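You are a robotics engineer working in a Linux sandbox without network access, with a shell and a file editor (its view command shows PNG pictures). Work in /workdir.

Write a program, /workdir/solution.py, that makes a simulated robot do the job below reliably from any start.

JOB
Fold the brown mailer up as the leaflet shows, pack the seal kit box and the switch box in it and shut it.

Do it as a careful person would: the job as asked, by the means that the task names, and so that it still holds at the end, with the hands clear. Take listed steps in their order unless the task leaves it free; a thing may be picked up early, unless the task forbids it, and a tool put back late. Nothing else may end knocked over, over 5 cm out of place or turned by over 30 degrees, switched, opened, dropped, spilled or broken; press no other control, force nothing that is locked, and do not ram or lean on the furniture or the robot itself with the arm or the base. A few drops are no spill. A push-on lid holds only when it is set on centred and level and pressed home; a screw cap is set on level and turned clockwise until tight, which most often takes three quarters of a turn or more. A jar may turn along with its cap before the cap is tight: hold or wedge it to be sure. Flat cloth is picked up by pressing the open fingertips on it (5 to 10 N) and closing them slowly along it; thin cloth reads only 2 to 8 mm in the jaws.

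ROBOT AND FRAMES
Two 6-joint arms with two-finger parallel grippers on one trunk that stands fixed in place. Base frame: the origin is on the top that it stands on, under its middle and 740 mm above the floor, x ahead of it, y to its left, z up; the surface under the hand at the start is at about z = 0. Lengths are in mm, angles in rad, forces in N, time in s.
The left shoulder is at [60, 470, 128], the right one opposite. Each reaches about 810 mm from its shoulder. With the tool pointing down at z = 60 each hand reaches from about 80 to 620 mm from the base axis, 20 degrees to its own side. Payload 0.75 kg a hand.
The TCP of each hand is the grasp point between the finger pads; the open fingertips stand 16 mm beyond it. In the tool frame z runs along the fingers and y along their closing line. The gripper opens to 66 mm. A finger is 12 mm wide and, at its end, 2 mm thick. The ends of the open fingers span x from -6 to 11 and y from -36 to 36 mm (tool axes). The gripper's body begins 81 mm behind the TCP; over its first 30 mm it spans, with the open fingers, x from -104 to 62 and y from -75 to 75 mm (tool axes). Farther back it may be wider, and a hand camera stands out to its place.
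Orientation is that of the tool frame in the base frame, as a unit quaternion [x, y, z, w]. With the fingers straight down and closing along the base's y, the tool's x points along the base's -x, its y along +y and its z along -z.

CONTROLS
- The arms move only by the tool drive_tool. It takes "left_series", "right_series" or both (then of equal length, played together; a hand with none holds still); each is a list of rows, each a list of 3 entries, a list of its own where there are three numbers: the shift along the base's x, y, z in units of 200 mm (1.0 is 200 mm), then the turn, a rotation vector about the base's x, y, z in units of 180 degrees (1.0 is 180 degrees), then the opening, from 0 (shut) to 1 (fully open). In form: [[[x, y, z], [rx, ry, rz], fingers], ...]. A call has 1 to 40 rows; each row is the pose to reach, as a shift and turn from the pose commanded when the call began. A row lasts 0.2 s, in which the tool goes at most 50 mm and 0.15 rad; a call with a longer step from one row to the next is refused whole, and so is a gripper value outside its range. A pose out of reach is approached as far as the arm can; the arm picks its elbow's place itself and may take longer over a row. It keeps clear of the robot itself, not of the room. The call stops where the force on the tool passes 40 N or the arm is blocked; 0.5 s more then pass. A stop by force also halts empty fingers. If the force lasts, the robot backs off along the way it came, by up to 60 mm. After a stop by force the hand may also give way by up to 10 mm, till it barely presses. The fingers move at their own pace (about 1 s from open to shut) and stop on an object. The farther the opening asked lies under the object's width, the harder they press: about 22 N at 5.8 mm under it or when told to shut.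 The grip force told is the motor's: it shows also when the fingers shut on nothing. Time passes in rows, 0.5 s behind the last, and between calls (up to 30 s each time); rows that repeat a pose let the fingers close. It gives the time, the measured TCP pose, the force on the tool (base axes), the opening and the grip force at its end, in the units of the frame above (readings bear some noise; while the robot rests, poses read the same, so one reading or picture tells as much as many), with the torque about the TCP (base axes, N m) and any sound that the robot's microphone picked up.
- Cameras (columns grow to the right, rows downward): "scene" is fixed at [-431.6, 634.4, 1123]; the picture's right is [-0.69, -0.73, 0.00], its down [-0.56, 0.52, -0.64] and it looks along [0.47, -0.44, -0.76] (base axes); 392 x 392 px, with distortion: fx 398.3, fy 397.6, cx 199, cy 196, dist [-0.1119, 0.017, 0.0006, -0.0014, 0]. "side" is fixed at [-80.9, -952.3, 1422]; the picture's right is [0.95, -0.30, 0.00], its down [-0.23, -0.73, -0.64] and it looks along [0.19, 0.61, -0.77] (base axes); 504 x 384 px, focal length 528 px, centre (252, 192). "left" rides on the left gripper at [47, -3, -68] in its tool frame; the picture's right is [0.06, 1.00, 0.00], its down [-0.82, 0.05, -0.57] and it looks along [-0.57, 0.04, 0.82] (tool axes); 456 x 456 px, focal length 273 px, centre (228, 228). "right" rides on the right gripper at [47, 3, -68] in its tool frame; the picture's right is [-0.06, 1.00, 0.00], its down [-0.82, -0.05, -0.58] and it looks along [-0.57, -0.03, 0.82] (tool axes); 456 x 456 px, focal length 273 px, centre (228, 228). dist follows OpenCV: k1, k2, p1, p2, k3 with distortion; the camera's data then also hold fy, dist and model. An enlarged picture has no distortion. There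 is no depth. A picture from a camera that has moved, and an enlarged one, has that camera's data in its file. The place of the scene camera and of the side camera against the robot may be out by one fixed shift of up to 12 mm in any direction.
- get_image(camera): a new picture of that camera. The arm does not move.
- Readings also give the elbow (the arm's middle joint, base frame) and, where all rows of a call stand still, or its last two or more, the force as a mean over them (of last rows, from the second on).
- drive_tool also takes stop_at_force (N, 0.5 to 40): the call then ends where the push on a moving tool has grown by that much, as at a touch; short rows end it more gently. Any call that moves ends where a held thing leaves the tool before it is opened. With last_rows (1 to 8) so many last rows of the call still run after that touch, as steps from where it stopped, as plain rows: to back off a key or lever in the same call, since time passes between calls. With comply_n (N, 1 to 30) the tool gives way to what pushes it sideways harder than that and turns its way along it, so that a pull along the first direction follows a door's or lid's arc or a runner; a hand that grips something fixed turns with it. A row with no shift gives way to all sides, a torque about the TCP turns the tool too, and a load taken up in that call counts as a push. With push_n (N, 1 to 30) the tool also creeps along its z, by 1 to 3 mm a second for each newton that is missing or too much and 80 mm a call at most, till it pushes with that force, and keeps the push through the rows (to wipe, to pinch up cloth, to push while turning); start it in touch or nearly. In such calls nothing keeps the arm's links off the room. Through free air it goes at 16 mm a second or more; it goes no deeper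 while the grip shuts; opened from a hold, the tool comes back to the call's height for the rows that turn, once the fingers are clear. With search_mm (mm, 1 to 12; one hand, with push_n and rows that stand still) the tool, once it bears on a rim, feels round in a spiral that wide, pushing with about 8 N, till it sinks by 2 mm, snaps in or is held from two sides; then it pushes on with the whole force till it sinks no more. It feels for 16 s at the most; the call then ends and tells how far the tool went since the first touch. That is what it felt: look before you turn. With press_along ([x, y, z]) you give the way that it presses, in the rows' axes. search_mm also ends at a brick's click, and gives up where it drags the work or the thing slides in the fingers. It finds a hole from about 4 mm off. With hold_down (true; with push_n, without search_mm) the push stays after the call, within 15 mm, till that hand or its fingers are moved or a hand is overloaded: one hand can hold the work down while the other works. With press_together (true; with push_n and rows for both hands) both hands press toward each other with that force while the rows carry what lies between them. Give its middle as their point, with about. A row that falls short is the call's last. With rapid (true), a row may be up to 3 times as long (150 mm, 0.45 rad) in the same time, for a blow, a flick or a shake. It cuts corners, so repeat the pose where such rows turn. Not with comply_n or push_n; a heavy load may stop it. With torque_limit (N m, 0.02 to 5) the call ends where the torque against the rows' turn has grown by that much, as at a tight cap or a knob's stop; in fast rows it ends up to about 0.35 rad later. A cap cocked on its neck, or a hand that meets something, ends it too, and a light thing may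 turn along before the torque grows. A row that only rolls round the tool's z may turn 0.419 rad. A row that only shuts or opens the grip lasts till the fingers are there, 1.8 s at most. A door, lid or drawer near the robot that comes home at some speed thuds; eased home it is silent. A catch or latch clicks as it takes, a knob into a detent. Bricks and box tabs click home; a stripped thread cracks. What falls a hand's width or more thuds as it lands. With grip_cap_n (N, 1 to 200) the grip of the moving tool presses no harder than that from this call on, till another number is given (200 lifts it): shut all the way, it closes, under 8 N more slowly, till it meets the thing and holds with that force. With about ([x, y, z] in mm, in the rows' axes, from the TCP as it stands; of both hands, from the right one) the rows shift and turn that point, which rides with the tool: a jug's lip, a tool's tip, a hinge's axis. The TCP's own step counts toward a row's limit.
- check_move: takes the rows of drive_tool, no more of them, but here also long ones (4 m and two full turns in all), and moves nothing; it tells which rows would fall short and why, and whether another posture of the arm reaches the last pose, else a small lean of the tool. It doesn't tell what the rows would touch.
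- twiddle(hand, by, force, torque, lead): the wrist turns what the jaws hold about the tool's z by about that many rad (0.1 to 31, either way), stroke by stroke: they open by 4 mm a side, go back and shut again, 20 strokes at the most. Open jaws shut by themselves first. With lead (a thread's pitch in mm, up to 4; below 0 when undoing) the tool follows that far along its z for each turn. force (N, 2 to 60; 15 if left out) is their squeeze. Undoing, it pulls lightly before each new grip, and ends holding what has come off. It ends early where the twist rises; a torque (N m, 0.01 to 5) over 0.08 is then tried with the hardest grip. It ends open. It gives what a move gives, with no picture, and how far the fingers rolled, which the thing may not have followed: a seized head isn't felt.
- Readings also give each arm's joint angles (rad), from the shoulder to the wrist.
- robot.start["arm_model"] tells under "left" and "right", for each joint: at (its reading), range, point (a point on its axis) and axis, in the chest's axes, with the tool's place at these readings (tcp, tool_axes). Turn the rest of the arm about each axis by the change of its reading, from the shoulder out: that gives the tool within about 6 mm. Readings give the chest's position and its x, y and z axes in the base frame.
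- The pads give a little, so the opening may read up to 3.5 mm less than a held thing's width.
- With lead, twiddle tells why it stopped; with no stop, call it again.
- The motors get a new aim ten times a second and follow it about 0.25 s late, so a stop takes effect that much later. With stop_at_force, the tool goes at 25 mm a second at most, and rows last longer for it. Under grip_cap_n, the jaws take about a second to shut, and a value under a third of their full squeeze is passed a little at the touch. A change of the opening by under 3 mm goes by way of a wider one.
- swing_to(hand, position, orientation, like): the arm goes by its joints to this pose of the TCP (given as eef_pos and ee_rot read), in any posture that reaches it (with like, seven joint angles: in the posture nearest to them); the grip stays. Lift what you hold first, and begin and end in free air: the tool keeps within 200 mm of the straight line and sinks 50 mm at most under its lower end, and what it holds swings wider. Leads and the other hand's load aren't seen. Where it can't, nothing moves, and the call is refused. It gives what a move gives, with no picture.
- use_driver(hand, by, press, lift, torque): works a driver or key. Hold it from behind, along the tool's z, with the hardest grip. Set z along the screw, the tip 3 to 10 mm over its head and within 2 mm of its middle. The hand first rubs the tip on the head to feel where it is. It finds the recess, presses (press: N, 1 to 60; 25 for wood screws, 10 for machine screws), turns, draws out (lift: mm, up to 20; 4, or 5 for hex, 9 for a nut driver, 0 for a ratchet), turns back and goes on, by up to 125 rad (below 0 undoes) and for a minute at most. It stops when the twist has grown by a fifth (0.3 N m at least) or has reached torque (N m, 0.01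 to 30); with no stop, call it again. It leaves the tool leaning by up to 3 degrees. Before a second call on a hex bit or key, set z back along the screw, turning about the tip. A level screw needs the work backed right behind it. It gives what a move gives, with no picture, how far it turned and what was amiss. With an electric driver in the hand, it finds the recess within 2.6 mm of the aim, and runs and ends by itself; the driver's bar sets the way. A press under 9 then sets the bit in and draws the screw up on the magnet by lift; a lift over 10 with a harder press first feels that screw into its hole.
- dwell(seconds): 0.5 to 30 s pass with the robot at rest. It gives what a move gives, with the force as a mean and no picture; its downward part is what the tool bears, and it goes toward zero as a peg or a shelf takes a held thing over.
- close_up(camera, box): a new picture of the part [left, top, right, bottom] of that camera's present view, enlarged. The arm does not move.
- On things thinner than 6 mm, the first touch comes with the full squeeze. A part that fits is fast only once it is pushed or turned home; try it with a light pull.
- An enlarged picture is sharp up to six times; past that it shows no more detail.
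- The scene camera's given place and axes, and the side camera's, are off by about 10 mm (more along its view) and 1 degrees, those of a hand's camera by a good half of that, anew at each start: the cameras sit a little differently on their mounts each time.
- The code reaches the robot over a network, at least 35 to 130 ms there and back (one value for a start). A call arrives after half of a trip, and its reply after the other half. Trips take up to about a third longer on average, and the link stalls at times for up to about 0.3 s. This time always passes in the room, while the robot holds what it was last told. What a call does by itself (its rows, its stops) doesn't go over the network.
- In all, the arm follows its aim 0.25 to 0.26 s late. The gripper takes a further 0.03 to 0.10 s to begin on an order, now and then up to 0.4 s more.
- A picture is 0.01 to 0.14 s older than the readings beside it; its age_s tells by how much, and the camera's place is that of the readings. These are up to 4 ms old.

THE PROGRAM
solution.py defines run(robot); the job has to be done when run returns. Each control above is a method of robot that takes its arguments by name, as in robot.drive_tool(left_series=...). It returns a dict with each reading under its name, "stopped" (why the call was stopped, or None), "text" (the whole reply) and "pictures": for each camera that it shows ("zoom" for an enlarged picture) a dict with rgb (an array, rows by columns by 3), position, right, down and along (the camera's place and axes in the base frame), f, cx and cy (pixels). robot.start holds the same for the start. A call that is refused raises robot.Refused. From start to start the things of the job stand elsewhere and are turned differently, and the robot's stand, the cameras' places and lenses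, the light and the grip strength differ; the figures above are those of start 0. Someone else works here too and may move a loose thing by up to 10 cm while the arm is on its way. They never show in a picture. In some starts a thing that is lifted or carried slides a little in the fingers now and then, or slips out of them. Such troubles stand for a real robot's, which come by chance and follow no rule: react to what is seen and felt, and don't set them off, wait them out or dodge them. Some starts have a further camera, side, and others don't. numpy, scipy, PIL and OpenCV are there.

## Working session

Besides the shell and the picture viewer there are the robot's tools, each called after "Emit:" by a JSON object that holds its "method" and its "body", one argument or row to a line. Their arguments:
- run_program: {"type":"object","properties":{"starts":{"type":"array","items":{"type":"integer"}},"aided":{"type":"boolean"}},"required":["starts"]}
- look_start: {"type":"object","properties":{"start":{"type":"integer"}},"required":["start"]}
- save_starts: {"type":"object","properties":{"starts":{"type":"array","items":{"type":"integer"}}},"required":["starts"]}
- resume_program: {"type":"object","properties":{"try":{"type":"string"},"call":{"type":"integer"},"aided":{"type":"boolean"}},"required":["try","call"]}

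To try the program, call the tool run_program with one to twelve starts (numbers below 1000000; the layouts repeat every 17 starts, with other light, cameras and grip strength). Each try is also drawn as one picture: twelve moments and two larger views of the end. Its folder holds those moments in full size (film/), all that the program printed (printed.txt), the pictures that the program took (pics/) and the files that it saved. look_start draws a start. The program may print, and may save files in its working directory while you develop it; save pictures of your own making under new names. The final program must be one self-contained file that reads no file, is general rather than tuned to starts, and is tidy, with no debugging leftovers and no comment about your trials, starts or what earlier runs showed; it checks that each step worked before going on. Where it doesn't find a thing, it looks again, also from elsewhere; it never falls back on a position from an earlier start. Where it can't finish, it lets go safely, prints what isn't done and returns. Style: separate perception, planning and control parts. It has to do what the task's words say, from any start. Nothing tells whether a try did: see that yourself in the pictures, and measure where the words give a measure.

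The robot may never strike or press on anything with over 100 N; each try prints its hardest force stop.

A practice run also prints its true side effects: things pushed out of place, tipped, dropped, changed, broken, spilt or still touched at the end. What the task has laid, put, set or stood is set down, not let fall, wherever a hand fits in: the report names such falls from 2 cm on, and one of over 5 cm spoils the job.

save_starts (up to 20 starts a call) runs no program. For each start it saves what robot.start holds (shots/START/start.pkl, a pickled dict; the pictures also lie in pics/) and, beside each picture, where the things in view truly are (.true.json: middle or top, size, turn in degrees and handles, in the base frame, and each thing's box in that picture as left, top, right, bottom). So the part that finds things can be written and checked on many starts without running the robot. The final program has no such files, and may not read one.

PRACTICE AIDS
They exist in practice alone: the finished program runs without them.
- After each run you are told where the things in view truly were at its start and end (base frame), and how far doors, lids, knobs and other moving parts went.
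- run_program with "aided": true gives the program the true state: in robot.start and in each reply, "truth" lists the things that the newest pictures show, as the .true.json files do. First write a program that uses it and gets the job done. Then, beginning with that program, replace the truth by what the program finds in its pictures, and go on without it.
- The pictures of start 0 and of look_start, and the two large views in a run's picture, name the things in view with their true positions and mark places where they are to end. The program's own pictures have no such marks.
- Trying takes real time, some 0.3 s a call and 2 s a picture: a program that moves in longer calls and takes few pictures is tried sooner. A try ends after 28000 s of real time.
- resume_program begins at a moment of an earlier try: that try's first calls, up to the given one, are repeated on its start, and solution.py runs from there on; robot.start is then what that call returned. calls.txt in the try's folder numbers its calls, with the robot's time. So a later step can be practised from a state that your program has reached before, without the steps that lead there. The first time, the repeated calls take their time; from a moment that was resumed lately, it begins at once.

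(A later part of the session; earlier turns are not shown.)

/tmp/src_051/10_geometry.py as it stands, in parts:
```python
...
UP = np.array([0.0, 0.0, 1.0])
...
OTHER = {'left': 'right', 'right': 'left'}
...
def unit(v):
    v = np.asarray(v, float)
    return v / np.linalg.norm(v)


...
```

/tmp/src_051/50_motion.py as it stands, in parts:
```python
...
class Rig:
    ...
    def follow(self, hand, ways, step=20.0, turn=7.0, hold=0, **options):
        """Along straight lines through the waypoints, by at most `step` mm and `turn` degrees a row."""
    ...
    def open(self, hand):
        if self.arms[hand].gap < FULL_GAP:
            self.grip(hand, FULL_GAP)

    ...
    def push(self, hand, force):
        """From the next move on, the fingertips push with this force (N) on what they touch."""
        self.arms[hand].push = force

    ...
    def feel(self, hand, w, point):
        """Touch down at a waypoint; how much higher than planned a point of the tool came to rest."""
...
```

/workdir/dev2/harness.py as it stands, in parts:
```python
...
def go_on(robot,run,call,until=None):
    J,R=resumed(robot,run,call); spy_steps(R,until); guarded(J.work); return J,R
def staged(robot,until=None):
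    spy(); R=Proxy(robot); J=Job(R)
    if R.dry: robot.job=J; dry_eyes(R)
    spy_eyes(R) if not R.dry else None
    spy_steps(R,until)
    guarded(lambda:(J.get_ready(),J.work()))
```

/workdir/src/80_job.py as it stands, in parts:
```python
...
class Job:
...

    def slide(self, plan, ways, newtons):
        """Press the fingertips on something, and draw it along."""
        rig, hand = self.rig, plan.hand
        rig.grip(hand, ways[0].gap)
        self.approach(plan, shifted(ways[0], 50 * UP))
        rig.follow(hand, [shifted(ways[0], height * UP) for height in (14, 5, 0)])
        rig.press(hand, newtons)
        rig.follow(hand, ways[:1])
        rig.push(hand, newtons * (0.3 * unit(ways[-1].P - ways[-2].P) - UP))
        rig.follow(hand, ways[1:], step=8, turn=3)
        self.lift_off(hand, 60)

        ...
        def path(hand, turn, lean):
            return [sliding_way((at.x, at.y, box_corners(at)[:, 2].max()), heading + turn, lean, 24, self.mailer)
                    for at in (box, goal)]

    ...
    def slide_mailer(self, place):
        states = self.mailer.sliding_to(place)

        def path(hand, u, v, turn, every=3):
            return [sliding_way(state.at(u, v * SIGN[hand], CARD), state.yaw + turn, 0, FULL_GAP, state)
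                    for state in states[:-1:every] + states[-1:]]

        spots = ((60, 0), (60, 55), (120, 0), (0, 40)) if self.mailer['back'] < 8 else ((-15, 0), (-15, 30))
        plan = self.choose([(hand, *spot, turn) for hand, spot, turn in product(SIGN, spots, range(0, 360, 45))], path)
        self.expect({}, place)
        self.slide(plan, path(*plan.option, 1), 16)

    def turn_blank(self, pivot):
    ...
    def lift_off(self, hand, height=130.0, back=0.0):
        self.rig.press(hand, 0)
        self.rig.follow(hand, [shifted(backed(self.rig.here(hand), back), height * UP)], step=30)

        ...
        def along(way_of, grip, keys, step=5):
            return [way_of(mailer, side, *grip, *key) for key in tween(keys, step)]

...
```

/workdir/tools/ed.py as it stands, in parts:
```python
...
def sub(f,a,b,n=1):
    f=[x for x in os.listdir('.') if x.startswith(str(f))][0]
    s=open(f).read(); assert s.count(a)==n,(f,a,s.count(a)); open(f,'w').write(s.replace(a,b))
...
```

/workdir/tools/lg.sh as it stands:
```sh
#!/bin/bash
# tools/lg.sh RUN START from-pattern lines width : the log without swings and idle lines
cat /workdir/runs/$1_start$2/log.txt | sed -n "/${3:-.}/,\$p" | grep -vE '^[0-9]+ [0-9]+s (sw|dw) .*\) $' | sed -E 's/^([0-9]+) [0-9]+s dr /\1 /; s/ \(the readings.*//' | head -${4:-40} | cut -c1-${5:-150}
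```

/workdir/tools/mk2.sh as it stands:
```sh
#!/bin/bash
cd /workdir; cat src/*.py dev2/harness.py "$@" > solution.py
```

```bash
cd /workdir; cat src/30_arm.py; tools/lg.sh 052 48 'turning the blank' 70 200
```

```text
# =============================================================== the arms

JOINT_LOW = np.array([-3.054, -1.815, 0.035, -3.054, -1.8326, -3.054])
JOINT_HIGH = np.array([3.054, 1.2217, 3.1067, 3.054, 2.199, 3.054])
UPPER_ARM, FOREARM, WRIST_TO_TCP = np.array([59.55, 0.0, 300.0]), 300.0, 199.7
FULL_GAP = 66.0
TIP = np.array([2.5, 0.0, 16.0])
Way = namedtuple('Way', 'P R gap mailer')


def way(place, R, gap, mailer=None, point=TIP):
    """A waypoint that puts a point of the tool at a place, with the mailer as it should then be."""
    return Way(np.asarray(place, float) - R @ point, R, float(gap), mailer)


def shifted(w, shift):
    return w._replace(P=w.P + shift)


def backed(w, distance):
    return shifted(w, -distance * w.R[:, 2])


def between(a, b, share):
    """A waypoint on the straight way from a to b."""
    return b._replace(P=a.P + share * (b.P - a.P), R=rotation(share * rotvec(b.R @ a.R.T)) @ a.R)


def fingertip(gap, side):
    """The inner edge of the end of one finger, in the tool frame."""
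    return TIP + (0.0, side * gap / 2, 0.0)


def shoulder(hand):
    return np.array([60.0, 470.0 * SIGN[hand], 128.0])


def linkage(hand, q):
    """TCP, tool axes, a point on each joint's axis, and those axes, for the drawn geometry."""
    s = -SIGN[hand]
    base = rot_z(s * q[0])
    upper = base @ rot_y(q[1])
    fore = upper @ rot_y(q[2])
    rolled = fore @ rot_z(s * q[3])
    pitched = rolled @ rot_y(q[4])
    tool = pitched @ rot_z(s * q[5])
    start = shoulder(hand)
    elbow = start + upper @ UPPER_ARM
    wrist = elbow + fore[:, 2] * FOREARM
    axes = np.array([s * UP, base[:, 1], base[:, 1], s * fore[:, 2], rolled[:, 1], s * pitched[:, 2]])
    return wrist + tool[:, 2] * WRIST_TO_TCP, tool, np.array([start, start, elbow, wrist, wrist, wrist]), axes


def reach_wrist(hand, wrist):
    """The first three joints that put the wrist at a place, or None."""
    offset = wrist - shoulder(hand)
    radius, upper = np.hypot(*offset[:2]), np.linalg.norm(UPPER_ARM)
    c = (offset @ offset - upper ** 2 - FOREARM ** 2) / (2 * upper * FOREARM)
    if abs(c) > 1:
        return None
    bend, kink = np.arccos(c), np.arctan2(UPPER_ARM[0], UPPER_ARM[2])
    pitch = np.arctan2(radius, offset[2]) - np.arctan2(FOREARM * np.sin(bend), upper + FOREARM * c)
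    return np.array([-SIGN[hand] * np.arctan2(offset[1], offset[0]), pitch - kink, bend + kink])


def solve_joints(hand, P, R, flipped):
    """Joint angles for a pose, with the wrist bent one way or the other; None if out of reach."""
    s = -SIGN[hand]
    q = reach_wrist(hand, P - R[:, 2] * WRIST_TO_TCP)
    if q is None:
        return None
    M = (rot_z(s * q[0]) @ rot_y(q[1] + q[2])).T @ R
    roll, pitch, spin = np.arctan2(M[1, 2], M[0, 2]), np.arccos(np.clip(M[2, 2], -1, 1)), np.arctan2(M[2, 1], -M[2, 0])
    if flipped:
        roll, pitch, spin = roll - np.copysign(np.pi, roll), -pitch, spin - np.copysign(np.pi, spin)
    return np.array([*q, s * roll, pitch, s * spin])


class Arm:
    """One arm as it truly is: the errors of its readings, and how its joints sag and stick.

    `errors` holds six joint offsets, the turn and shift of the hand camera on its mount,
    and the turn and shift of the arm's foot.
    """
    GIVE = 1 / np.array([130.0, 490.0, 600.0, 42.0, 100.0, 20.0])
    SAG = np.radians([0, 0.21, 0.118, 0.4, 0.35, 0])
    STICK = np.radians([0.2, 0.6, 0.3, 0.2, 0.28, 0.28])
    STICK_PER_LOAD = np.radians([0, 0.082, 0.08, 0, 0, 0])

    def __init__(self, hand):
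        self.hand = hand
        self.errors = np.zeros(18)
        self.foot = shoulder(hand) * (1, 1, 0)
        self.q = np.zeros(6)
        self.heading = np.zeros(6)
        self.bias = np.zeros(6)
        self.push = np.zeros(3)
        self.gap = FULL_GAP
        self.commanded = None

    def pose(self, q, errors=None):
        e = self.errors if errors is None else errors
        P, R = linkage(self.hand, q + e[:6])[:2]
        tilt = rotation(e[12:15])
        return self.foot + tilt @ (P - self.foot) + e[15:18], tilt @ R

    def joints(self, P, R, flipped):
        e = self.errors
        tilt = rotation(e[12:15])
        q = solve_joints(self.hand, tilt.T @ (P - e[15:18] - self.foot) + self.foot, tilt.T @ R, flipped)
        return None if q is None else q - e[:6]

    def weight_torques(self, q):
        _, R, points, axes = linkage(self.hand, q)
        start, elbow, wrist = points[[0, 2, 3]]
        masses = [(0.79, start + (elbow - start) * 0.7, 1), (0.32, elbow + (wrist - elbow) * 0.35, 2),
                  (0.41, elbow + (wrist - elbow) * 0.84, 3), (0.115, wrist + R[:, 2] * 47, 4),
                  (0.42, wrist + R @ (-34, 0, 95), 5), (0.18, wrist + R[:, 2] * 145, 5)]
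        torques = np.zeros(6)
        for mass, centre, last in masses:
            moments = np.cross((centre - points) / 1000, (0, 0, -9.81 * mass))
            torques[:last + 1] += (axes * moments).sum(1)[:last + 1]
        return torques

    def order_for(self, q):
        """The joint command that brings the joints to q next, and makes the tip push as asked."""
        P, R, points, axes = linkage(self.hand, q + self.errors[:6])
        bias = (axes * np.cross((P + R @ TIP - points) / 1000, self.push)).sum(1) * self.GIVE
        self.heading = np.clip(self.heading + (q + bias - self.q - self.bias) / np.radians(0.08), -1, 1)
        self.q, self.bias = q, bias
        weight = self.weight_torques(q)
        return q - self.SAG * weight + self.heading * (self.STICK + self.STICK_PER_LOAD * np.abs(weight)) + bias

    def rest_at(self, q):
        self.q, self.heading, self.bias, self.push = q, np.zeros(6), np.zeros(6), np.zeros(3)
        self.commanded = self.order_for(q)

#### turning the blank round at call 172
  plan ('left', (205, -55), 0)  31 {} 0.1s
  plan ('right', 90.0)  24 {} 0.0s
173 r e3/1 F[ 0 1 -1] g0.0/24 M(252,-17,148) 
177 r e1/0 F[0 0 7] g0.0/24 M(252,-17,148) 
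178 r e1/0 F[ 1 2 13] g0.0/25 M(252,-17,148) 
  plan ('left', (275, -45), 0)  27 {} 0.1s
179 l e3/1 F[ 0 1 -1] g0.0/25 M(252,-17,148) 
183 l e2/0 F[0 0 4] g0.0/24 M(252,-17,148) 
184 l e2/0 F[-1 -2 13] g0.0/24 M(252,-17,148) 
185 l e152/38 F[-1 3 1] g0.0/25 M(252,-20,142) 
186 l e4/1 F[-9 6 6] g0.0/24 M(252,-20,142) 
187 l e2/0 F[ 1 0 -2] g0.0/24 M(252,-20,142) 
188 r e2/0 F[ 0 0 -2] g0.0/24 M(251,-21,142) 
191 l e2/0 F[ 1 -1 1] g65.9/0 M(251,-21,142) 
195 r e2/0 F[1 4 2] g66.2/0 M(251,-21,142) 
  look M(258,-18,142)  | d(6.9,2.4,0.3)  share 0.81 0.6s
#### turning the blank round at call 199
  plan ('left', (205, -55), 270)  29 {} 0.1s
  plan ('right', 90.0)  24 {} 0.0s
200 r e3/0 F[2 2 0] g0.2/25 M(251,-21,142) 
204 r e1/0 F[-1 -2 8] g0.2/25 M(251,-21,142) 
205 r e1/0 F[0 0 9] g0.2/24 M(251,-21,142) 
  plan ('left', (275, -45), 0)  27 {} 0.2s
206 l e6/1 F[-1 0 -2] g0.0/25 M(251,-21,142) 
210 l e2/0 F[0 1 4] g0.0/26 M(251,-21,142) 
211 l e1/0 F[ 0 0 20] g0.0/26 M(251,-21,142) 
212 l e152/38 F[-2 2 0] g0.0/27 M(251,-24,137) 
213 l e4/1 F[-7 5 3] g0.0/26 M(251,-24,137) 
214 l e1/0 F[ 1 -1 -2] g0.0/26 M(251,-24,137) 
215 r e2/1 F[ 0 0 -2] g0.2/25 M(251,-24,137) 
218 l e4/0 F[ 0 -1 -2] g66.0/0 M(251,-24,137) 
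222 r e3/0 F[1 4 1] g66.1/0 M(251,-24,137) 
  look M(258,-22,137) li=-3 ri=-2 | d(7.3,2.1,0.3)  share 0.83 0.6s
#### turning the blank round at call 226
  plan ('left', (205, -55), 270)  19 {} 0.1s
  plan ('right', 90.0)  25 {} 0.0s
227 r e3/0 F[1 2 0] g0.1/26 M(251,-24,137) 
231 r e1/0 F[0 1 7] g0.1/26 M(251,-24,137) 
232 r e1/0 F[-1 -1 10] g0.1/26 M(251,-24,137) 
  plan ('left', (275, -45), 0)  19 {} 0.2s
233 l e6/1 F[ 0 -1 0] g0.1/26 M(251,-24,137) 
237 l e0/0 F[1 0 4] g0.1/26 M(251,-24,137) 
238 l e1/0 F[ 2 -1 15] g0.1/25 M(251,-24,137) 
239 l e153/38 F[-3 3 -1] g0.1/26 M(251,-27,132) 
240 l e4/1 F[-12  8  9] g0.1/26 M(251,-27,132) 
241 l e1/0 F[ 0 -1 -2] g0.1/26 M(251,-27,132) 
242 r e4/0 F[ 0 0 -2] g0.1/26 M(251,-27,132) 
245 l e1/0 F[0 0 0] g66.1/0 M(251,-27,132) 
249 r e3/0 F[0 1 0] g65.9/0 M(251,-27,132) 
  look M(258,-24,132)  | d(6.5,2.7,0.3)  share 0.83 0.5s
#### turning the blank round at call 253
  plan ('left', (275, 45), 90)  28 {} 0.1s
  plan ('right', 90.0)  25 {} 0.0s
254 r e3/0 F[1 3 2] g0.0/26 M(251,-27,132) 
258 r e1/0 F[0 1 5] g0.0/26 M(251,-27,132) 
259 r e1/0 F[-2 -3 10] g0.0/26 M(251,-27,132) 
  plan ('left', (275, 45), 90)  27 {} 0.1s
260 l e1/0 F[1 0 2] g0.0/26 M(251,-27,132) 
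264 l e1/0 F[ 2 -1 5] g0.0/26 M(251,-27,132) 
265 l e1/0 F[ 1 0 21] g0.0/26 M(251,-27,132) 
266 l e155/38 F[-7 3 8] g0.0/25 M(250,-31,120) 
267 l e3/1 F[-9 5 9] g0.0/26 M(246,-35,110) 
268 l e1/0 F[ 0 0 -2] g0.0/26 M(246,-35,110) 
269 r e5/1 F[-1 0 -2] g0.0/26 M(245,-36,110) 
271 l e3/1 F[ 1 -2 1] g66.3/0 M(245,-36,110) 
275 r e3/0 F[0 3 2] g65.9/0 M(245,-36,110) 
  look M(252,-34,110)  | d(6.7,2.1,0.3)  share 0.84 0.7s
FAILED turning the blank round keeps failing
```

```bash
cd /workdir; cat tools/ed.py; cat src/65_eyes.py; sed -n '/^class Table/,/^def /p' src/60_vision.py; ls runs/052_start48 runs/052_start48/film | head -60
```

```text
import os; os.chdir('/workdir/src')
def sub(f,a,b,n=1):
    f=[x for x in os.listdir('.') if x.startswith(str(f))][0]
    s=open(f).read(); assert s.count(a)==n,(f,a,s.count(a)); open(f,'w').write(s.replace(a,b))
def block(f,start,end,new):
    f=[x for x in os.listdir('.') if x.startswith(str(f))][0]
    s=open(f).read(); assert s.count(start)==1,(f,start,s.count(start)); i=s.index(start); j=s.index(end,i+len(start)) if end else len(s); open(f,'w').write(s[:i]+new+s[j:])


CAMERA_IN_TOOL = np.array([47.0, 0.0, -68.0])
ARM_ERROR_SPREAD = np.array([0.03, 0.01, 0.01, 0.05, 0.05, 0.05] + [0.01] * 3 + [6] * 3 + [0.005] * 3 + [6, 6, 2])


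def camera_of(picture):
    axes = np.column_stack([picture['right'], picture['down'], picture['along']])
    return np.array(picture['position'], float), Rotation.from_matrix(axes).as_matrix()


def view_way(target, distance, elevation, bearing, roll=0.0):
    """The hand's camera looks at a target past the open fingers."""
    body = np.array([cos(elevation) * cos(bearing), cos(elevation) * sin(bearing), sin(elevation)])
    R = aim(body, -UP) @ yawed(roll) @ rot_y(np.radians(24))
    return way(np.asarray(target) + distance * body, R, FULL_GAP, None, CAMERA_IN_TOOL)


class Eyes:
    """Takes the pictures, and knows where each camera truly is."""

    def __init__(self, rig):
        self.rig, self.planner = rig, rig.planner
        pictures = rig.robot.start['pictures']
        self.whole = {name: pictures[name] for name in ('scene', 'side') if name in pictures}
        self.fixed = {name: camera_of(picture) for name, picture in self.whole.items()}
        self.mounts = {}
        for hand in SIGN:
            (P, R), (position, axes) = linkage(hand, rig.joints(hand))[:2], camera_of(pictures[hand])
            self.mounts[hand] = (R.T @ (position - P), R.T @ axes)

    def hand_camera(self, hand, q, errors):
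        (P, R), (offset, axes) = self.rig.arms[hand].pose(q, errors), self.mounts[hand]
        return P + R @ (offset + errors[9:12]), R @ rotation(errors[6:9]) @ axes

    def hand_view(self, hand):
        self.rig.call('dwell', seconds=0.6)
        picture = self.rig.robot.get_image(camera=hand)['pictures'][hand]
        return View(picture, *self.hand_camera(hand, self.rig.joints(hand), self.rig.arms[hand].errors))

    def fixed_view(self, name, points=None):
        """An enlarged picture of some points, or of all that the camera sees."""
        whole = self.whole[name]
        size = np.array(whole['rgb'].shape[1::-1])
        low, high = np.zeros(2), size
        if points is not None:
            pixels = View(whole, *self.fixed[name]).project(points)
            low, high = np.clip(pixels.min(0) - 20, 0, size - 60), np.clip(pixels.max(0) + 20, 60, size)
        reply = self.rig.robot.close_up(camera=name, box=[int(edge) for edge in (*low, *high)])
        return View(reply['pictures']['zoom'], *self.fixed[name])

    def watch(self, hand, ways, mailer):
        """A picture from the first of the waypoints that the hand has room for."""
        other = self.planner.other_arm(hand)
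        rooms = [min(25, *self.planner.margins(hand, [w._replace(mailer=mailer)], False, (), other).values())
                 for w in ways]
        if max(rooms) < 5:
            raise Mishap(f'the {hand} hand has no room to look')
        self.rig.travel(hand, ways[int(np.argmax(rooms))], False, mailer)
        self.rig.open(hand)
        return self.hand_view(hand)

    def survey(self, turn):
        """Pictures of the whole table, with both hands high above it."""
        views = []
        for bearing in (1.1 + turn, 0.1 + turn):
            for hand in SIGN:
                self.rig.open(hand)
                self.rig.rise(hand, bearing)
            views += [self.hand_view(hand) for hand in SIGN]
            views += [self.fixed_view(name) for name in self.fixed]
        return views

    def calibration_postures(self, hand, blank, count):
        """Postures, as unlike as can be, from which the hand's camera sees much of the blank's outline."""
        arm, other = self.rig.arms[hand], self.planner.other_arm(hand)
        outline = placed_points(panel_frames(blank), EDGE_PANEL, EDGE_POINT)
        outline = outline[np.isinf(first_hits(panel_frames(blank), blank.at(0, 0, 900), outline + 4 * EDGE_OUT @ blank.axes.T)[1])]
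        random, postures = np.random.default_rng(0), []
        for _ in range(2500):
            u, v, *pose = random.uniform((-40, -120, 230, 45, 0, -180), (230, 120, 400, 88, 360, 180))
            w = view_way(blank.at(u, v, 0), *pose)
            q = arm.joints(w.P, w.R, False)
            if q is None or abs(q[3]) > 1.7 or not 0.6 < q[2] < 2.4 or w.P[0] < 70:
                continue
            position, axes = self.hand_camera(hand, q, arm.errors)
            x, y, z = ((outline - position) @ axes).T
            shown = np.count_nonzero((np.abs(x) < 0.8 * z) & (y > -0.8 * z) & (y < 0.7 * z - 1.3 * np.minimum(np.abs(x), 0.6 * z)))
            if shown > 210 and min(self.planner.margins(hand, [w], False, (), other).values()) > 35:
                postures.append(q)
        if len(postures) < count:
            raise Mishap(f'the {hand} hand cannot look at the blank')
        chosen, left = [arm.q], np.array(postures)
        for _ in range(count):
            spacing = np.min([np.linalg.norm((left - q) * (2, 2, 2, 1, 1, 0.6), axis=1) for q in chosen], axis=0)
            chosen.append(left[spacing.argmax()])
        tour = [chosen.pop(0)]
        while chosen:
            tour.append(chosen.pop(int(np.argmin([np.abs(q - tour[-1]).max() for q in chosen]))))
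        return tour[1:]

    def solve_arms(self, shots, blank):
        """Set the arms' errors from the cameras' places relative to the blank; gives the blank's true place."""
        def errors(x, hand):
            return x[3:21] if hand == 'left' else x[21:]

        def misses(x):
            moved = Mailer(*x[:3])
            turn, out = blank.axes @ moved.axes.T, []
            for hand, q, view, whitening in shots:
                position, axes = self.hand_camera(hand, q, errors(x, hand))
                position = blank.at(0, 0, 0) + turn @ (position - moved.at(0, 0, 0))
                out.append(whitening @ np.r_[rotvec(view.axes @ (turn @ axes).T), view.position - position])
            return np.concatenate(out)

        mean = x = np.r_[blank.x, blank.y, blank.yaw, np.zeros(36)]
        for scale in (300, 60, 15, 6, 3):
            x, _ = settle(misses, np.full(6 * len(shots), scale ** 2), x, mean,
                          np.r_[50, 50, 10, ARM_ERROR_SPREAD, ARM_ERROR_SPREAD], scale)
        if np.median(np.abs(misses(x))) > 2.5:
            raise Mishap('the pictures of the blank do not agree')
        for hand, arm in self.rig.arms.items():
            arm.errors = errors(x, hand)
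        return Mailer(*x[:3])

    def calibrate(self, attempt):
        """Find the flat blank, and use it as a target to find the errors of arms and cameras."""
        views = self.survey(-0.25 * attempt)
        blank = locate(Mailer(200, 0, 0), views, 450, 180, 8.0)
        self.planner.table = Table(views, blank)
        shots, views = [], []
        for hand in SIGN:
            for q in self.calibration_postures(hand, blank, 14):
                try:
                    self.rig.travel_to(hand, q, None)
                except Mishap:
                    continue
                view = self.hand_view(hand)
                views.append((hand, self.rig.joints(hand), view))
                information = view.align(blank, 20)
                if information is not None:
                    noise = np.linalg.inv(information) + np.diag([0.001 ** 2] * 3 + [0.3 ** 2] * 3)
                    shots.append((*views[-1], np.linalg.cholesky(np.linalg.inv(noise)).T))
            if sum(shot[0] == hand for shot in shots) < 8:
                raise Mishap(f'the {hand} camera did not see the blank well')
            self.rig.rise(hand, 0.1)
        blank = self.solve_arms(shots, blank)
        for name in list(self.fixed):
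            view = self.fixed_view(name, face_points(blank))
            if view.align(blank, 12) is None or np.linalg.norm(view.position - self.fixed[name][0]) > 50:
                del self.fixed[name]
            else:
                self.fixed[name] = (view.position, view.axes)
        for hand, q, view in views:
            view.position, view.axes = self.hand_camera(hand, q, self.rig.arms[hand].errors)
        views = [view for _, _, view in views] + self.survey(0.0)
        self.planner.table = Table(views, blank)
        return blank, views

    def mailer(self, guesses, doubtful=()):
        """The mailer as it is now; where the pictures are unclear, they are taken again from elsewhere."""
        guess, views = guesses[0], []
        points = face_points(guess)
        target = (*(points[:, :2].min(0) + points[:, :2].max(0)) / 2, 30.0)
        for bearings in ((100, 115, 85, 130, 70, 150), (135, 150, 70, 115, 100, 85), None):
            try:
                for hand, s in SIGN.items() if bearings else ():
                    ways = [view_way(target, distance, elevation, s * bearing)
                            for distance, elevation in ((430, 56), (450, 47), (400, 66)) for bearing in bearings]
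                    views.append(self.watch(hand, ways, guess))
                views += [self.fixed_view(name, points) for name in self.fixed] if bearings else self.survey(0.0)
            except Mishap as mishap:
                print(f'looking at the mailer: {mishap}')
                continue
            state = fitted(guesses, views, doubtful)
            if share_found(state, views) > 0.55:
                return state
        raise Mishap('the mailer is not where or how it should be')

    def has_moved(self, mailer):
        """Whether the fixed cameras show the mailer elsewhere than it was last seen."""
        views = [self.fixed_view(name, face_points(mailer)) for name in self.fixed]
        return bool(views) and is_elsewhere(mailer, views)

    def box(self, guess, mailer):
        """A close look from above at a box that was seen or left at about this place; None if it is not there."""
        hand = 'left' if guess.y > 0 else 'right'
        side = np.degrees(np.arctan2(*(shoulder(hand)[:2] - (guess.x, guess.y))[::-1]))
        ways = [view_way((guess.x, guess.y, guess.floor), 300, elevation, side + turn)
                for elevation in (72, 60, 48) for turn in (0, -30, 30, -60, 60, -110, 110, -150, 150)]
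        view = self.watch(hand, ways, mailer)
        offsets = np.arange(-150, 150, 4.0)
        spot = spot_box(guess.name, [view], sheet(guess.x + offsets, guess.y + offsets, 0.0), guess.floor)
        return spot and fit_box(spot, view)
class Table:
    """The table top and what stands on it, carved out of pictures: space is empty where table shows through it."""
    CELL, TALLEST = 10.0, 290.0
    CELLS = sheet(np.arange(-400, 850, CELL), np.arange(-850, 850, CELL), 0.0)

    def __init__(self, views, blank):
        empty = self.shows_table(views, self.CELLS) | self.near(face_points(blank), 25)
        self.top = np.zeros(empty.shape, np.uint8)
        solid = cv2.morphologyEx(empty.astype(np.uint8), cv2.MORPH_OPEN, np.ones((5, 5)))
        cv2.fillConvexPoly(self.top, cv2.convexHull(cv2.findNonZero(solid)), 1)
        robot = self.near([shoulder(hand) for hand in SIGN], 170) | self.near([(0, 0, 0)], 70)
        standing = cv2.morphologyEx((self.top & ~empty & ~robot).astype(np.uint8), cv2.MORPH_OPEN, np.ones((3, 3))) > 0
        self.heights = np.zeros(empty.shape)
        for z in np.arange(self.CELL, self.TALLEST + 1, self.CELL):
            self.heights[standing] = z
            if standing.any():
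                standing[standing] = ~self.shows_table(views, self.CELLS[standing] + z * UP)
        self.lean_leaflet_back(blank)
        self.boxes, self.distances = {}, None
        self.update()

    def lean_leaflet_back(self, blank):
        """The leaflet, by far the largest thing, leans back from its foot; the pictures cannot show that."""
        _, labels, stats, _ = cv2.connectedComponentsWithStats((self.heights > 0).astype(np.uint8))
        for label in 1 + np.flatnonzero(stats[1:, cv2.CC_STAT_AREA] > 500):
            cells = labels == label
            points = self.CELLS[cells] - blank.at(0, 0, 0)
            bearing = np.degrees(np.arctan2(*points.mean(0)[1::-1]))
            depths = [points @ yawed(bearing + turn)[:, 0] for turn in range(-45, 46)]
            depth = max((d - np.percentile(d, 1) for d in depths), key=lambda d: np.count_nonzero(d < 25))
            self.heights[cells] = np.minimum(self.heights[cells], 15 + 2.2 * np.maximum(depth, 0))

    @staticmethod
    def shows_table(views, points):
        return sum(view.kinds_at(points) == TABLE for view in views) > (len(views) > 12)

    def near(self, points, distance):
        return cKDTree(np.array(points)[:, :2]).query(self.CELLS[..., :2])[0] < distance

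    def under(self, box, margin):
        return self.near(surface_points(box_corners(box), 8), margin)

    def note(self, box):
        """A loose box lies here now."""
        self.heights[self.under(box, 35) & (self.heights < 100)] = 0
        self.boxes[box.name] = box
        self.update()

    def without(self, *names):
        table = copy(self)
        table.boxes = {name: box for name, box in self.boxes.items() if name not in names}
        table.update()
        return table

    def update(self):
        heights = self.heights.copy()
        for box in self.boxes.values():
            heights[self.under(box, 3)] = box_corners(box)[:, 2].max()
        levels = np.arange(0, self.TALLEST + 100, self.CELL)
        self.distances = distance_transform_edt(levels >= heights[..., None]).astype(np.float32) * self.CELL

    def index(self, points):
        return ((points - self.CELLS[0, 0]) / self.CELL).T

    def room(self, points):
        """The least distance from the points to a thing on the table."""
        distances = map_coordinates(self.distances, self.index(points), order=1, mode='nearest')
        return distances.min() - self.CELL / 2 - 0.5 * np.count_nonzero(distances < 2)

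    def carries(self, points):
        """Whether the table top lies under all the points."""
        return map_coordinates(self.top, self.index(points)[:2], order=0).all()
runs/052_start48:
box_132.pkl
box_136.pkl
box_147.pkl
box_151.pkl
box_156.pkl
box_162.pkl
box_165.pkl
calib.pkl
calls.txt
film
film.png
log.txt
look_144.pkl
look_172.pkl
look_199.pkl
look_226.pkl
look_253.pkl
look_279.pkl
pics
printed.txt
solution.py
state_144.pkl
state_172.pkl
state_199.pkl
state_226.pkl
state_253.pkl

runs/052_start48/film:
00_0s.png
01_19s.png
02_45s.png
03_63s.png
04_87s.png
05_104s.png
06_133s.png
07_160s.png
08_200s.png
09_238s.png
10_301s.png
11_355s.png
```

View /workdir/runs/052_start48/film/10_301s.png

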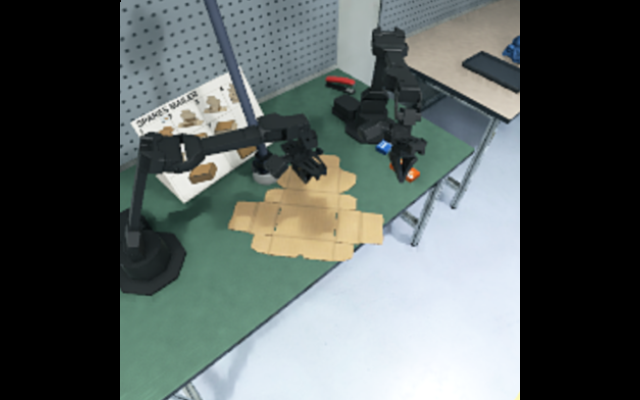

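```bash
cd /workdir; for r in runs/052_* runs/050_start4[679] runs/049_*; do echo -n "$r "; grep -m1 calibrated $r/log.txt | cut -c1-40 | tr '\n' ' '; grep -c 'sliding the blank' $r/log.txt | tr '\n' ' '; grep -A30 'sliding the blank' $r/log.txt | grep -m1 ' look' | cut -c1-40; echo; done | grep -v '^$'; ls shots | sort -n | tr '\n' ' '
```

```text
runs/052_start34   calibrated M(146,189,-27)  | d(3.3,0.7 1   look M(124,176,-27) li=-3 | d(3.4,0.9,
runs/052_start38   calibrated M(165,158,5)  | d(2.6,3.2,0 0 
runs/052_start39   calibrated M(130,181,-11)  | d(5.2,-0. 0 
runs/052_start40   calibrated M(108,168,-14)  | d(-4.0,0. 0 
runs/052_start43   calibrated M(133,111,-4)  | d(0.7,-0.0 0 
runs/052_start44   calibrated M(98,172,29)  | d(0.3,-2.4, 1   look M(98,-0,23)  | d(0.4,-2.5,-0.1)  
runs/052_start45   calibrated M(150,116,17)  | d(0.9,-0.6 1   look M(141,16,15)  | d(-0.0,-0.4,-0.5)
runs/052_start47   calibrated M(147,201,-35)  | d(-3.5,1. 0 
runs/052_start48   calibrated M(258,-14,148)  | d(6.3,2.6 0 
runs/052_start50   calibrated M(84,179,-35)  | d(-0.0,-0. 0 
runs/050_start46   calibrated M(115,144,6)  | d(-2.1,-0.2 1   look M(83,42,0)  | d(-2.5,-1.2,-0.1)  
runs/050_start47   calibrated M(146,201,-35)  | d(-3.9,0. 0 
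runs/050_start49   calibrated M(174,177,-14)  | d(0.4,2.0 0 
runs/049_start17   calibrated M(147,189,-27)  | d(4.1,0.3 5   look M(95,139,-27) lo=3 li=-5 | d(4.1,
runs/049_start18   calibrated M(82,181,-12)  | d(0.5,-0.6 0 
runs/049_start19   calibrated M(80,188,11)  | d(-1.9,0.5, 4   look M(76,113,2) li=-3 ro=3 ri=-4 | d(
runs/049_start20   calibrated M(126,156,-15)  | d(1.2,-0. 0 
runs/049_start22   calibrated M(130,181,-11)  | d(5.2,-0. 1   look M(87,161,-14) fr=2 lo=3 li=-6 ro=
runs/049_start23   calibrated M(108,168,-14)  | d(-4.0,1. 2   look M(92,108,-13) lo=3 li=-5 ro=3 ri=
runs/049_start24   calibrated M(139,143,-17)  | d(-2.3,0. 1   look M(77,164,-8)  | d(-2.4,0.7,-0.2) 
runs/049_start26   calibrated M(133,111,-4)  | d(0.8,-0.0 0 
0 1 2 3 4 5 6 7 8 9 10 11 12 13 14 15 16 
```

```bash
cd /workdir; cat > /tmp/e.py <<'E'
exec(open('/workdir/tools/ed.py').read())
sub(80,"""    def slide(self, plan, ways, newtons):
        \"\"\"Press the fingertips on something, and draw it along.\"\"\"""","""    def slide(self, plan, ways, newtons, felt=False):
        \"\"\"Press the fingertips on something, and draw it along; with `felt`, the robot keeps up the push by feel.\"\"\"""")
sub(80,"""        rig.push(hand, newtons * (0.3 * unit(ways[-1].P - ways[-2].P) - UP))
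        rig.follow(hand, ways[1:], step=8, turn=3)
""","""        if felt:
            rig.follow(hand, ways[1:], step=5, turn=2, push_n=newtons)
            rig.adrift.add(hand)
        else:
            rig.push(hand, newtons * (0.3 * unit(ways[-1].P - ways[-2].P) - UP))
            rig.follow(hand, ways[1:], step=8, turn=3)
""")
sub(80,"""        self.slide(plan, path(*plan.option, 1), 16)
        self.lift_off(OTHER[hand])""","""        self.slide(plan, path(*plan.option, 1), 14, True)
        self.lift_off(OTHER[hand])""")
E
python3 /tmp/e.py
cat > dev2/x4.py <<'E'
def run(robot):
    if robot.start['time']>5: go_on(robot,'052_start48',172,'raising the front')
    else: staged(robot)
E
tools/mk2.sh dev2/x4.py
```

```text
(no output)
```

Emit:
{"method": "resume_program", "body": {
  "try": "052_start48",
  "call": 172,
  "aided": true
}}

```text
start 48: the program ran to its end; ended at 406 s after 121 calls; force stops 0; side effects: none; picture: runs/053_start48/film.png
truly, at the start (base frame, mm): brown mailer middle [252.0, -17.0, 2.0], turned 58.0 degrees; seal kit box middle [119.0, 280.0, 10.0], turned 3.0 degrees; brown mailer inside top [248.0, -15.0, 3.0], turned 58.0 degrees; switch box middle [182.0, 430.0, 11.0], turned 98.0 degrees; brown mailer right inner wall middle [362.0, 158.0, 2.0], turned to 0.0 degrees (shut 90.0, open 0.0); brown mailer left front ear middle [266.0, -171.0, 2.0], turned to -0.0 degrees (shut 90.0, open 0.0); brown mailer right wall top middle [342.0, 127.0, 2.0], turned to 0.0 degrees (shut 90.0, open 0.0); brown mailer right back ear middle [237.0, 137.0, 2.0], turned to 0.0 degrees (shut 90.0, open 0.0); brown mailer right lid wing middle [151.0, 180.0, 2.0], turned to 0.0 degrees (shut 90.0, open 0.0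); brown mailer right outer wall middle [322.0, 95.0, 2.0], turned to 0.0 degrees (shut 90.0, open 0.0); brown mailer left inner wall middle [142.0, -192.0, 2.0], turned to 0.0 degrees (shut 90.0, open 0.0); brown mailer left wall top middle [161.0, -161.0, 2.0], turned to 0.0 degrees (shut 90.0, open 0.0)
truly, at the end (base frame, mm): brown mailer middle [283.0, -5.0, 2.0], turned -91.0 degrees; seal kit box middle [313.0, 379.0, 10.0], turned 0.0 degrees; brown mailer inside top [287.0, -5.0, 3.0], turned -91.0 degrees; switch box middle [182.0, 430.0, 11.0], turned 98.0 degrees; brown mailer right lid wing middle [356.0, -119.0, 129.0], turned to 0.4 degrees (shut 90.0, open 0.0); brown mailer left lid wing middle [360.0, 106.0, 129.0], turned to 0.2 degrees (shut 90.0, open 0.0); brown mailer tuck flap middle [368.0, -6.0, 218.0], turned to 0.0 degrees (shut 90.0, open 0.0); brown mailer lid middle [358.0, -6.0, 129.0], turned to 0.0 degrees (shut 90.0, open 0.0); brown mailer left back ear middle [348.0, 116.0, 34.0], turned to 3.1 degrees (shut 90.0, open 0.0); brown mailer right back ear middle [349.0, -128.0, 34.0], turned to -5.7 degrees (shut 90.0, open 0.0); brown mailer left wall top middle [286.0, 165.0, 2.0], turned to 0.3 degrees (shut 90.0, open 0.0); brown mailer left inner wall middle [286.0, 202.0, 3.0], turned to 0.1 degrees (shut 90.0, open 0.0); brown mailer right wall top middle [280.0, -175.0, 2.0], turned to -0.0 degrees (shut 90.0, open 0.0); brown mailer right inner wall middle [279.0, -211.0, 2.0], turned to -0.1 degrees (shut 90.0, open 0.0); brown mailer left front ear middle [191.0, 119.0, 3.0], turned to 1.2 degrees (shut 90.0, open 0.0); brown mailer left outer wall middle [285.0, 128.0, 2.0], turned to 0.5 degrees (shut 90.0, open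 0.0)
truly, parts that move: brown mailer right inner wall turns from 90 (shut) to 0 (open) degrees: 0 at the start, -0.1 to 0 on the way, -0.1 at the end; brown mailer left front ear turns from 90 (shut) to 0 (open) degrees: -0 at the start, -0 to 1.4 on the way, 1.2 at the end; brown mailer right wall top turns from 90 (shut) to 0 (open) degrees: 0 at the start, 0 to 0 on the way, -0 at the end; brown mailer right back ear turns from 90 (shut) to 0 (open) degrees: 0 at the start, -16.5 to 0.6 on the way, -5.7 at the end; brown mailer right lid wing turns from 90 (shut) to 0 (open) degrees: 0 at the start, 0 to 0.4 on the way, 0.4 at the end; brown mailer right outer wall turns from 90 (shut) to 0 (open) degrees: 0 at the start, 0 to 0.1 on the way, 0.1 at the end; brown mailer left inner wall turns from 90 (shut) to 0 (open) degrees: 0 at the start, 0 to 0.1 on the way, 0.1 at the end; brown mailer left wall top turns from 90 (shut) to 0 (open) degrees: 0 at the start, -0.1 to 0.3 on the way, 0.3 at the end
```

```bash
cd /workdir; grep -E '^####|plan|look|MISHAP|NOTE|FAIL|ENOUGH|CRASH' runs/053_start48/log.txt | cut -c1-210; sed -n 1,22p runs/053_start48/log.txt | cut -c1-200
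```

```text
#### turning the blank round at call 172
  plan ('left', (205, -55), 0)  31 {} 0.1s
  plan ('right', 90.0)  24 {} 0.0s
  plan ('left', (275, -45), 0)  27 {} 0.2s
  look M(238,-44,82)  | d(6.5,2.4,0.3)  share 0.67 9.7s
#### turning the blank round at call 204
  plan ('right', (-95, -120), 180)  31 {} 0.1s
  plan ('left', -90.0)  25 {} 0.0s
  plan ('right', (-95, -120), 270)  20 {} 0.1s
  look M(207,-14,25)  | d(6.2,1.6,0.3)  share 0.69 0.5s
#### raising the back wall at call 233
  plan ('left', 40, 1) flip -1 {'joints': 1, 'left wing': 6, 'table': 11, 'wrist': 12, 'shoulder': 13} 0.2s
  plan ('left', 1)  18 {} 0.0s
  look M(213,-27,25) lbe=19 | d(6.1,1.9,0.3)  share 0.69 1.0s
  plan ('left', 45, 1) flip -4 {'joints': 0, 'left wing': 1, 'table': 4, 'wrist': 8} 0.2s
  look M(289,-3,-1) ba=84 rbe=-5 | d(6.7,2.2,0.2)  share 0.80 4.3s
ENOUGH
#### turning the blank round at call 172
  plan ('left', (205, -55), 0)  31 {} 0.1s
  plan ('right', 90.0)  24 {} 0.0s
173 189s sw l e2/0 F[ 0 3 -2] g65.5/0 M(252,-17,148) 
174 189s sw r e3/1 F[ 0 1 -1] g66.2/0 M(252,-17,148) 
175 192s dr r e3/1 F[0 1 0] g0.0/25 M(252,-17,148) 
176 195s sw r e1/0 F[-2 -5 0] g0.0/24 M(252,-17,148) 
179 197s dr r e1/0 F[ 0 -2 5] g0.0/24 M(252,-17,148) 
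180 198s dr r e1/0 F[ 0 -2 9] g0.0/25 M(252,-17,148) 
  plan ('left', (275, -45), 0)  27 {} 0.2s
181 201s dr l e3/1 F[1 0 0] g0.1/25 M(252,-17,148) 
182 202s sw l e1/0 F[1 0 2] g0.1/24 M(252,-17,148) 
185 204s dr l e1/0 F[0 0 2] g0.1/24 M(252,-17,148) 
186 205s dr l e1/0 F[ 0 -2 10] g0.1/25 M(252,-17,148) 
187 210s dr l e222/54 F[-9 -6 19] g0.1/24 M(254,-26,131) 
188 214s dr l e136/32 F[-8 0 12] g0.1/24 M(248,-35,111) 
189 219s dr l e48/11 F[-10  5 16] g0.1/24 M(238,-43,92) 
190 221s dr l e3/1 F[-10  5 16] g0.1/24 M(232,-46,82) 
191 222s sw l e60/1 F[-8 5 9] g0.1/24 M(232,-46,82) 
192 223s dr l e2/0 F[ 1 0 -2] g0.1/24 M(232,-46,82) 
193 225s dr r e5/1 F[ 0 0 -2] g0.0/24 M(232,-47,82) 
194 226s sw l e2/0 F[ 2 -2 -2] g0.1/24 M(232,-47,82) 
```

```bash
cd /workdir; grep -lE "plan \('(left|right)', (0|180), -?[0-9]+\)" runs/04[5-9]*/log.txt runs/05*/log.txt; tools/lg.sh 052 40 'rolling the left' 75 190
```

```text
runs/049_start17/log.txt
runs/049_start24/log.txt
runs/050_start34/log.txt
runs/052_start34/log.txt
#### rolling the left wall at call 454
  plan ('right', 7) flip -12 {'right inner': -11, 'right top': -2, 'right wing': 2, 'right outer': 4} 0.1s
459 r e1/0 F[-1 1 2] g65.9/0 M(274,-8,-5) 
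460 r e6/2 F[ 0 0 16] g65.5/0 M(274,-9,-5) 
461 r e6/2 F[ 0 -2 14] g59.7/0 M(274,-8,-5) ba=78
462 r e4/2 F[ 0 1 13] g54.3/0 M(274,-8,-5) ba=82
463 r e4/1 F[ 1 -1 15] g48.6/0 M(274,-8,-5) ba=86 fr=86
464 r e4/1 F[ 1 -2 16] g44.4/0 M(274,-8,-5) ba=88 fr=88 ro=28
  plan ('left', 1, -8, -30) flip -1 {'joints': 2, 'lid': 7, 'left wing': 7, 'front': 14} 0.8s
465 l e8/1 F[ 1 -3 2] g0.2/25 M(274,-8,-5) 
467 779s sw l e1/0 F[ 3 -2 -1] g0.2/25 M(274,-8,-5) lo=24
468 l e2/0 F[-3 7 4] g0.2/25 M(275,-17,-5) lo=8 lt=16 li=20 rbe=92 rfe=93
469 l e65/20 F[-2 4 0] g10.2/0 M(275,-18,-5) lt=1 li=5
470 l e2/0 F[-1 4 0] g65.7/0 M(275,-17,-5) lo=18
471 l e2/0 F[-2 4 0] g24.0/0 M(275,-17,-5) 
472 l e2/0 F[-3 4 0] g1.9/33 M(275,-17,-5) lfe=90
473 l e7/2 F[ 4 -15 -1] g2.7/33 M(274,-11,-6) lfe=87 rbe=85 rfe=82 ro=26
474 l e5/2 F[ 6 -18 -1] g3.6/33 M(273,-10,-6) ro=25
475 l e4/1 F[-2 2 2] g2.1/32 M(274,-8,-7) rbe=81 rfe=78 ro=20
476 l e4/1 F[-2 3 0] g2.1/33 M(274,-8,-7) 
477 l e4/1 F[ 5 -12 -1] g2.4/33 M(274,-8,-6) 
478 l e4/2 F[ 5 -14  1] g3.6/33 M(274,-8,-6) 
479 l e3/1 F[-2 2 2] g2.0/33 M(274,-7,-7) rfe=76 ro=17
480 l e3/1 F[-4 3 1] g2.0/33 M(274,-7,-7) 
481 l e4/1 F[ 4 -9 0] g2.3/33 M(274,-7,-7) 
482 l e3/2 F[ 6 -11  2] g3.5/33 M(274,-7,-7) 
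483 l e3/0 F[-3 4 0] g1.9/33 M(274,-7,-6) ro=15
484 l e3/0 F[-2 5 0] g1.9/33 M(274,-7,-6) 
485 l e3/1 F[ 5 -11 -1] g2.6/33 M(274,-7,-6) 
486 l e4/2 F[ 5 -12  0] g3.2/33 M(273,-7,-6) 
487 l e3/0 F[-2 4 1] g1.9/33 M(274,-6,-6) 
488 l e3/1 F[-3 4 0] g1.9/33 M(274,-6,-6) 
489 l e0/0 F[ 2 -5 -1] g23.9/0 M(274,-6,-6) lfe=86
the tabs of the left wall did not click
490 l e107/15 F[ 3 -2 -2] g65.2/0 M(273,-6,-6) 
491 l e1/0 F[ 0 -1 -4] g65.2/0 M(273,-6,-6) 
492 r e4/0 F[ 0 0 -2] g45.0/0 M(279,-8,-6) lo=20 ro=21
493 828s sw l e2/1 F[-2 3 -3] g65.2/0 M(274,-7,-7) ba=84 fr=85
497 832s sw r e1/0 F[ 1 0 -1] g45.0/0 M(274,-7,-7) lbe=77
499 r e2/0 F[-1 -1 0] g65.7/0 M(274,-7,-7) 
  look M(272,-4,-6) ba=83 li=-3 tu=-6 fr=86 lw=3 lbe=76 lfe=86 lo=21 li=3 rbe=77 rfe=79 ro=22 | d(-2.1,3.4,0.8) tu=-6/-0 lw=3/-0 rfe=79/75 share 0.82 2.4s
#### rolling the left wall at call 503
  plan ('right', 10) flip -1 {'right wing': 0, 'right inner': 12, 'right top': 12, 'front': 14, 'right outer': 14} 0.1s
508 r e1/0 F[2 2 3] g65.7/0 M(274,-7,-7) 
509 r e5/1 F[ 0 0 19] g65.0/0 M(274,-7,-7) 
510 r e4/2 F[-4 -6 14] g61.7/0 M(274,-7,-7) fr=87 rbe=80
511 r e5/2 F[-4 -4 12] g58.0/0 M(274,-7,-7) ba=87 rbe=83
512 r e4/2 F[-4 -5 14] g54.8/0 M(274,-7,-7) ba=89 rbe=86 ro=16
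513 r e4/2 F[-3 -4 13] g52.2/0 M(274,-7,-7) ro=15
  plan ('left', 1, -8, -30) flip -0 {'joints': 2, 'left wing': 8, 'lid': 10, 'front': 14} 1.0s
514 l e2/0 F[-2 2 -2] g0.0/26 M(274,-7,-7) 
517 864s sw l e1/1 F[0 1 2] g0.0/26 M(274,-7,-7) lo=11
518 l e1/0 F[-3 1 1] g0.0/26 M(274,-7,-6) 
519 l e79/22 F[-2 2 0] g0.0/26 M(274,-7,-6) 
520 l e2/0 F[-2 4 2] g65.8/0 M(274,-7,-7) 
521 l e1/0 F[-3 4 -1] g24.3/0 M(274,-7,-7) 
522 l e3/1 F[-3 8 2] g1.8/33 M(275,-10,-5) lfe=93 lo=8 rw=1 rbe=91
523 l e5/2 F[ 4 -13 -2] g2.6/33 M(274,-6,-6) lfe=88 rbe=87
524 l e3/2 F[ 6 -15 -1] g3.5/33 M(273,-4,-6) rbe=85
525 l e1/1 F[-4 4 0] g1.7/33 M(274,-2,-6) rbe=82
526 l e1/0 F[-3 4 0] g1.7/34 M(274,-2,-6) 
527 l e2/1 F[ 4 -9 -1] g2.0/32 M(274,-2,-6) 
528 l e2/1 F[ 4 -9 1] g3.3/33 M(274,-2,-6) ro=17
529 l e2/0 F[-3 4 1] g2.1/33 M(274,-2,-6) ro=15
530 l e1/0 F[-2 6 0] g2.1/33 M(274,-2,-6) 
531 l e1/1 F[ 4 -7 0] g2.1/33 M(274,-2,-6) 
532 l e1/1 F[ 3 -8 2] g3.4/33 M(274,-2,-6) 
533 l e2/0 F[-3 4 0] g1.9/33 M(274,-2,-6) 
534 l e2/0 F[-3 6 0] g1.9/33 M(274,-2,-6) 
535 l e1/1 F[ 4 -8 -1] g2.3/33 M(274,-2,-6) 
536 l e2/1 F[ 3 -12  0] g3.2/33 M(274,-2,-6) 
537 l e1/0 F[-2 5 1] g1.9/34 M(274,-2,-6) 
538 l e1/0 F[-2 5 1] g1.9/33 M(274,-2,-6) 
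539 l e1/0 F[ 3 -5 -1] g23.9/0 M(274,-2,-6) lfe=86
the tabs of the left wall did not click
```

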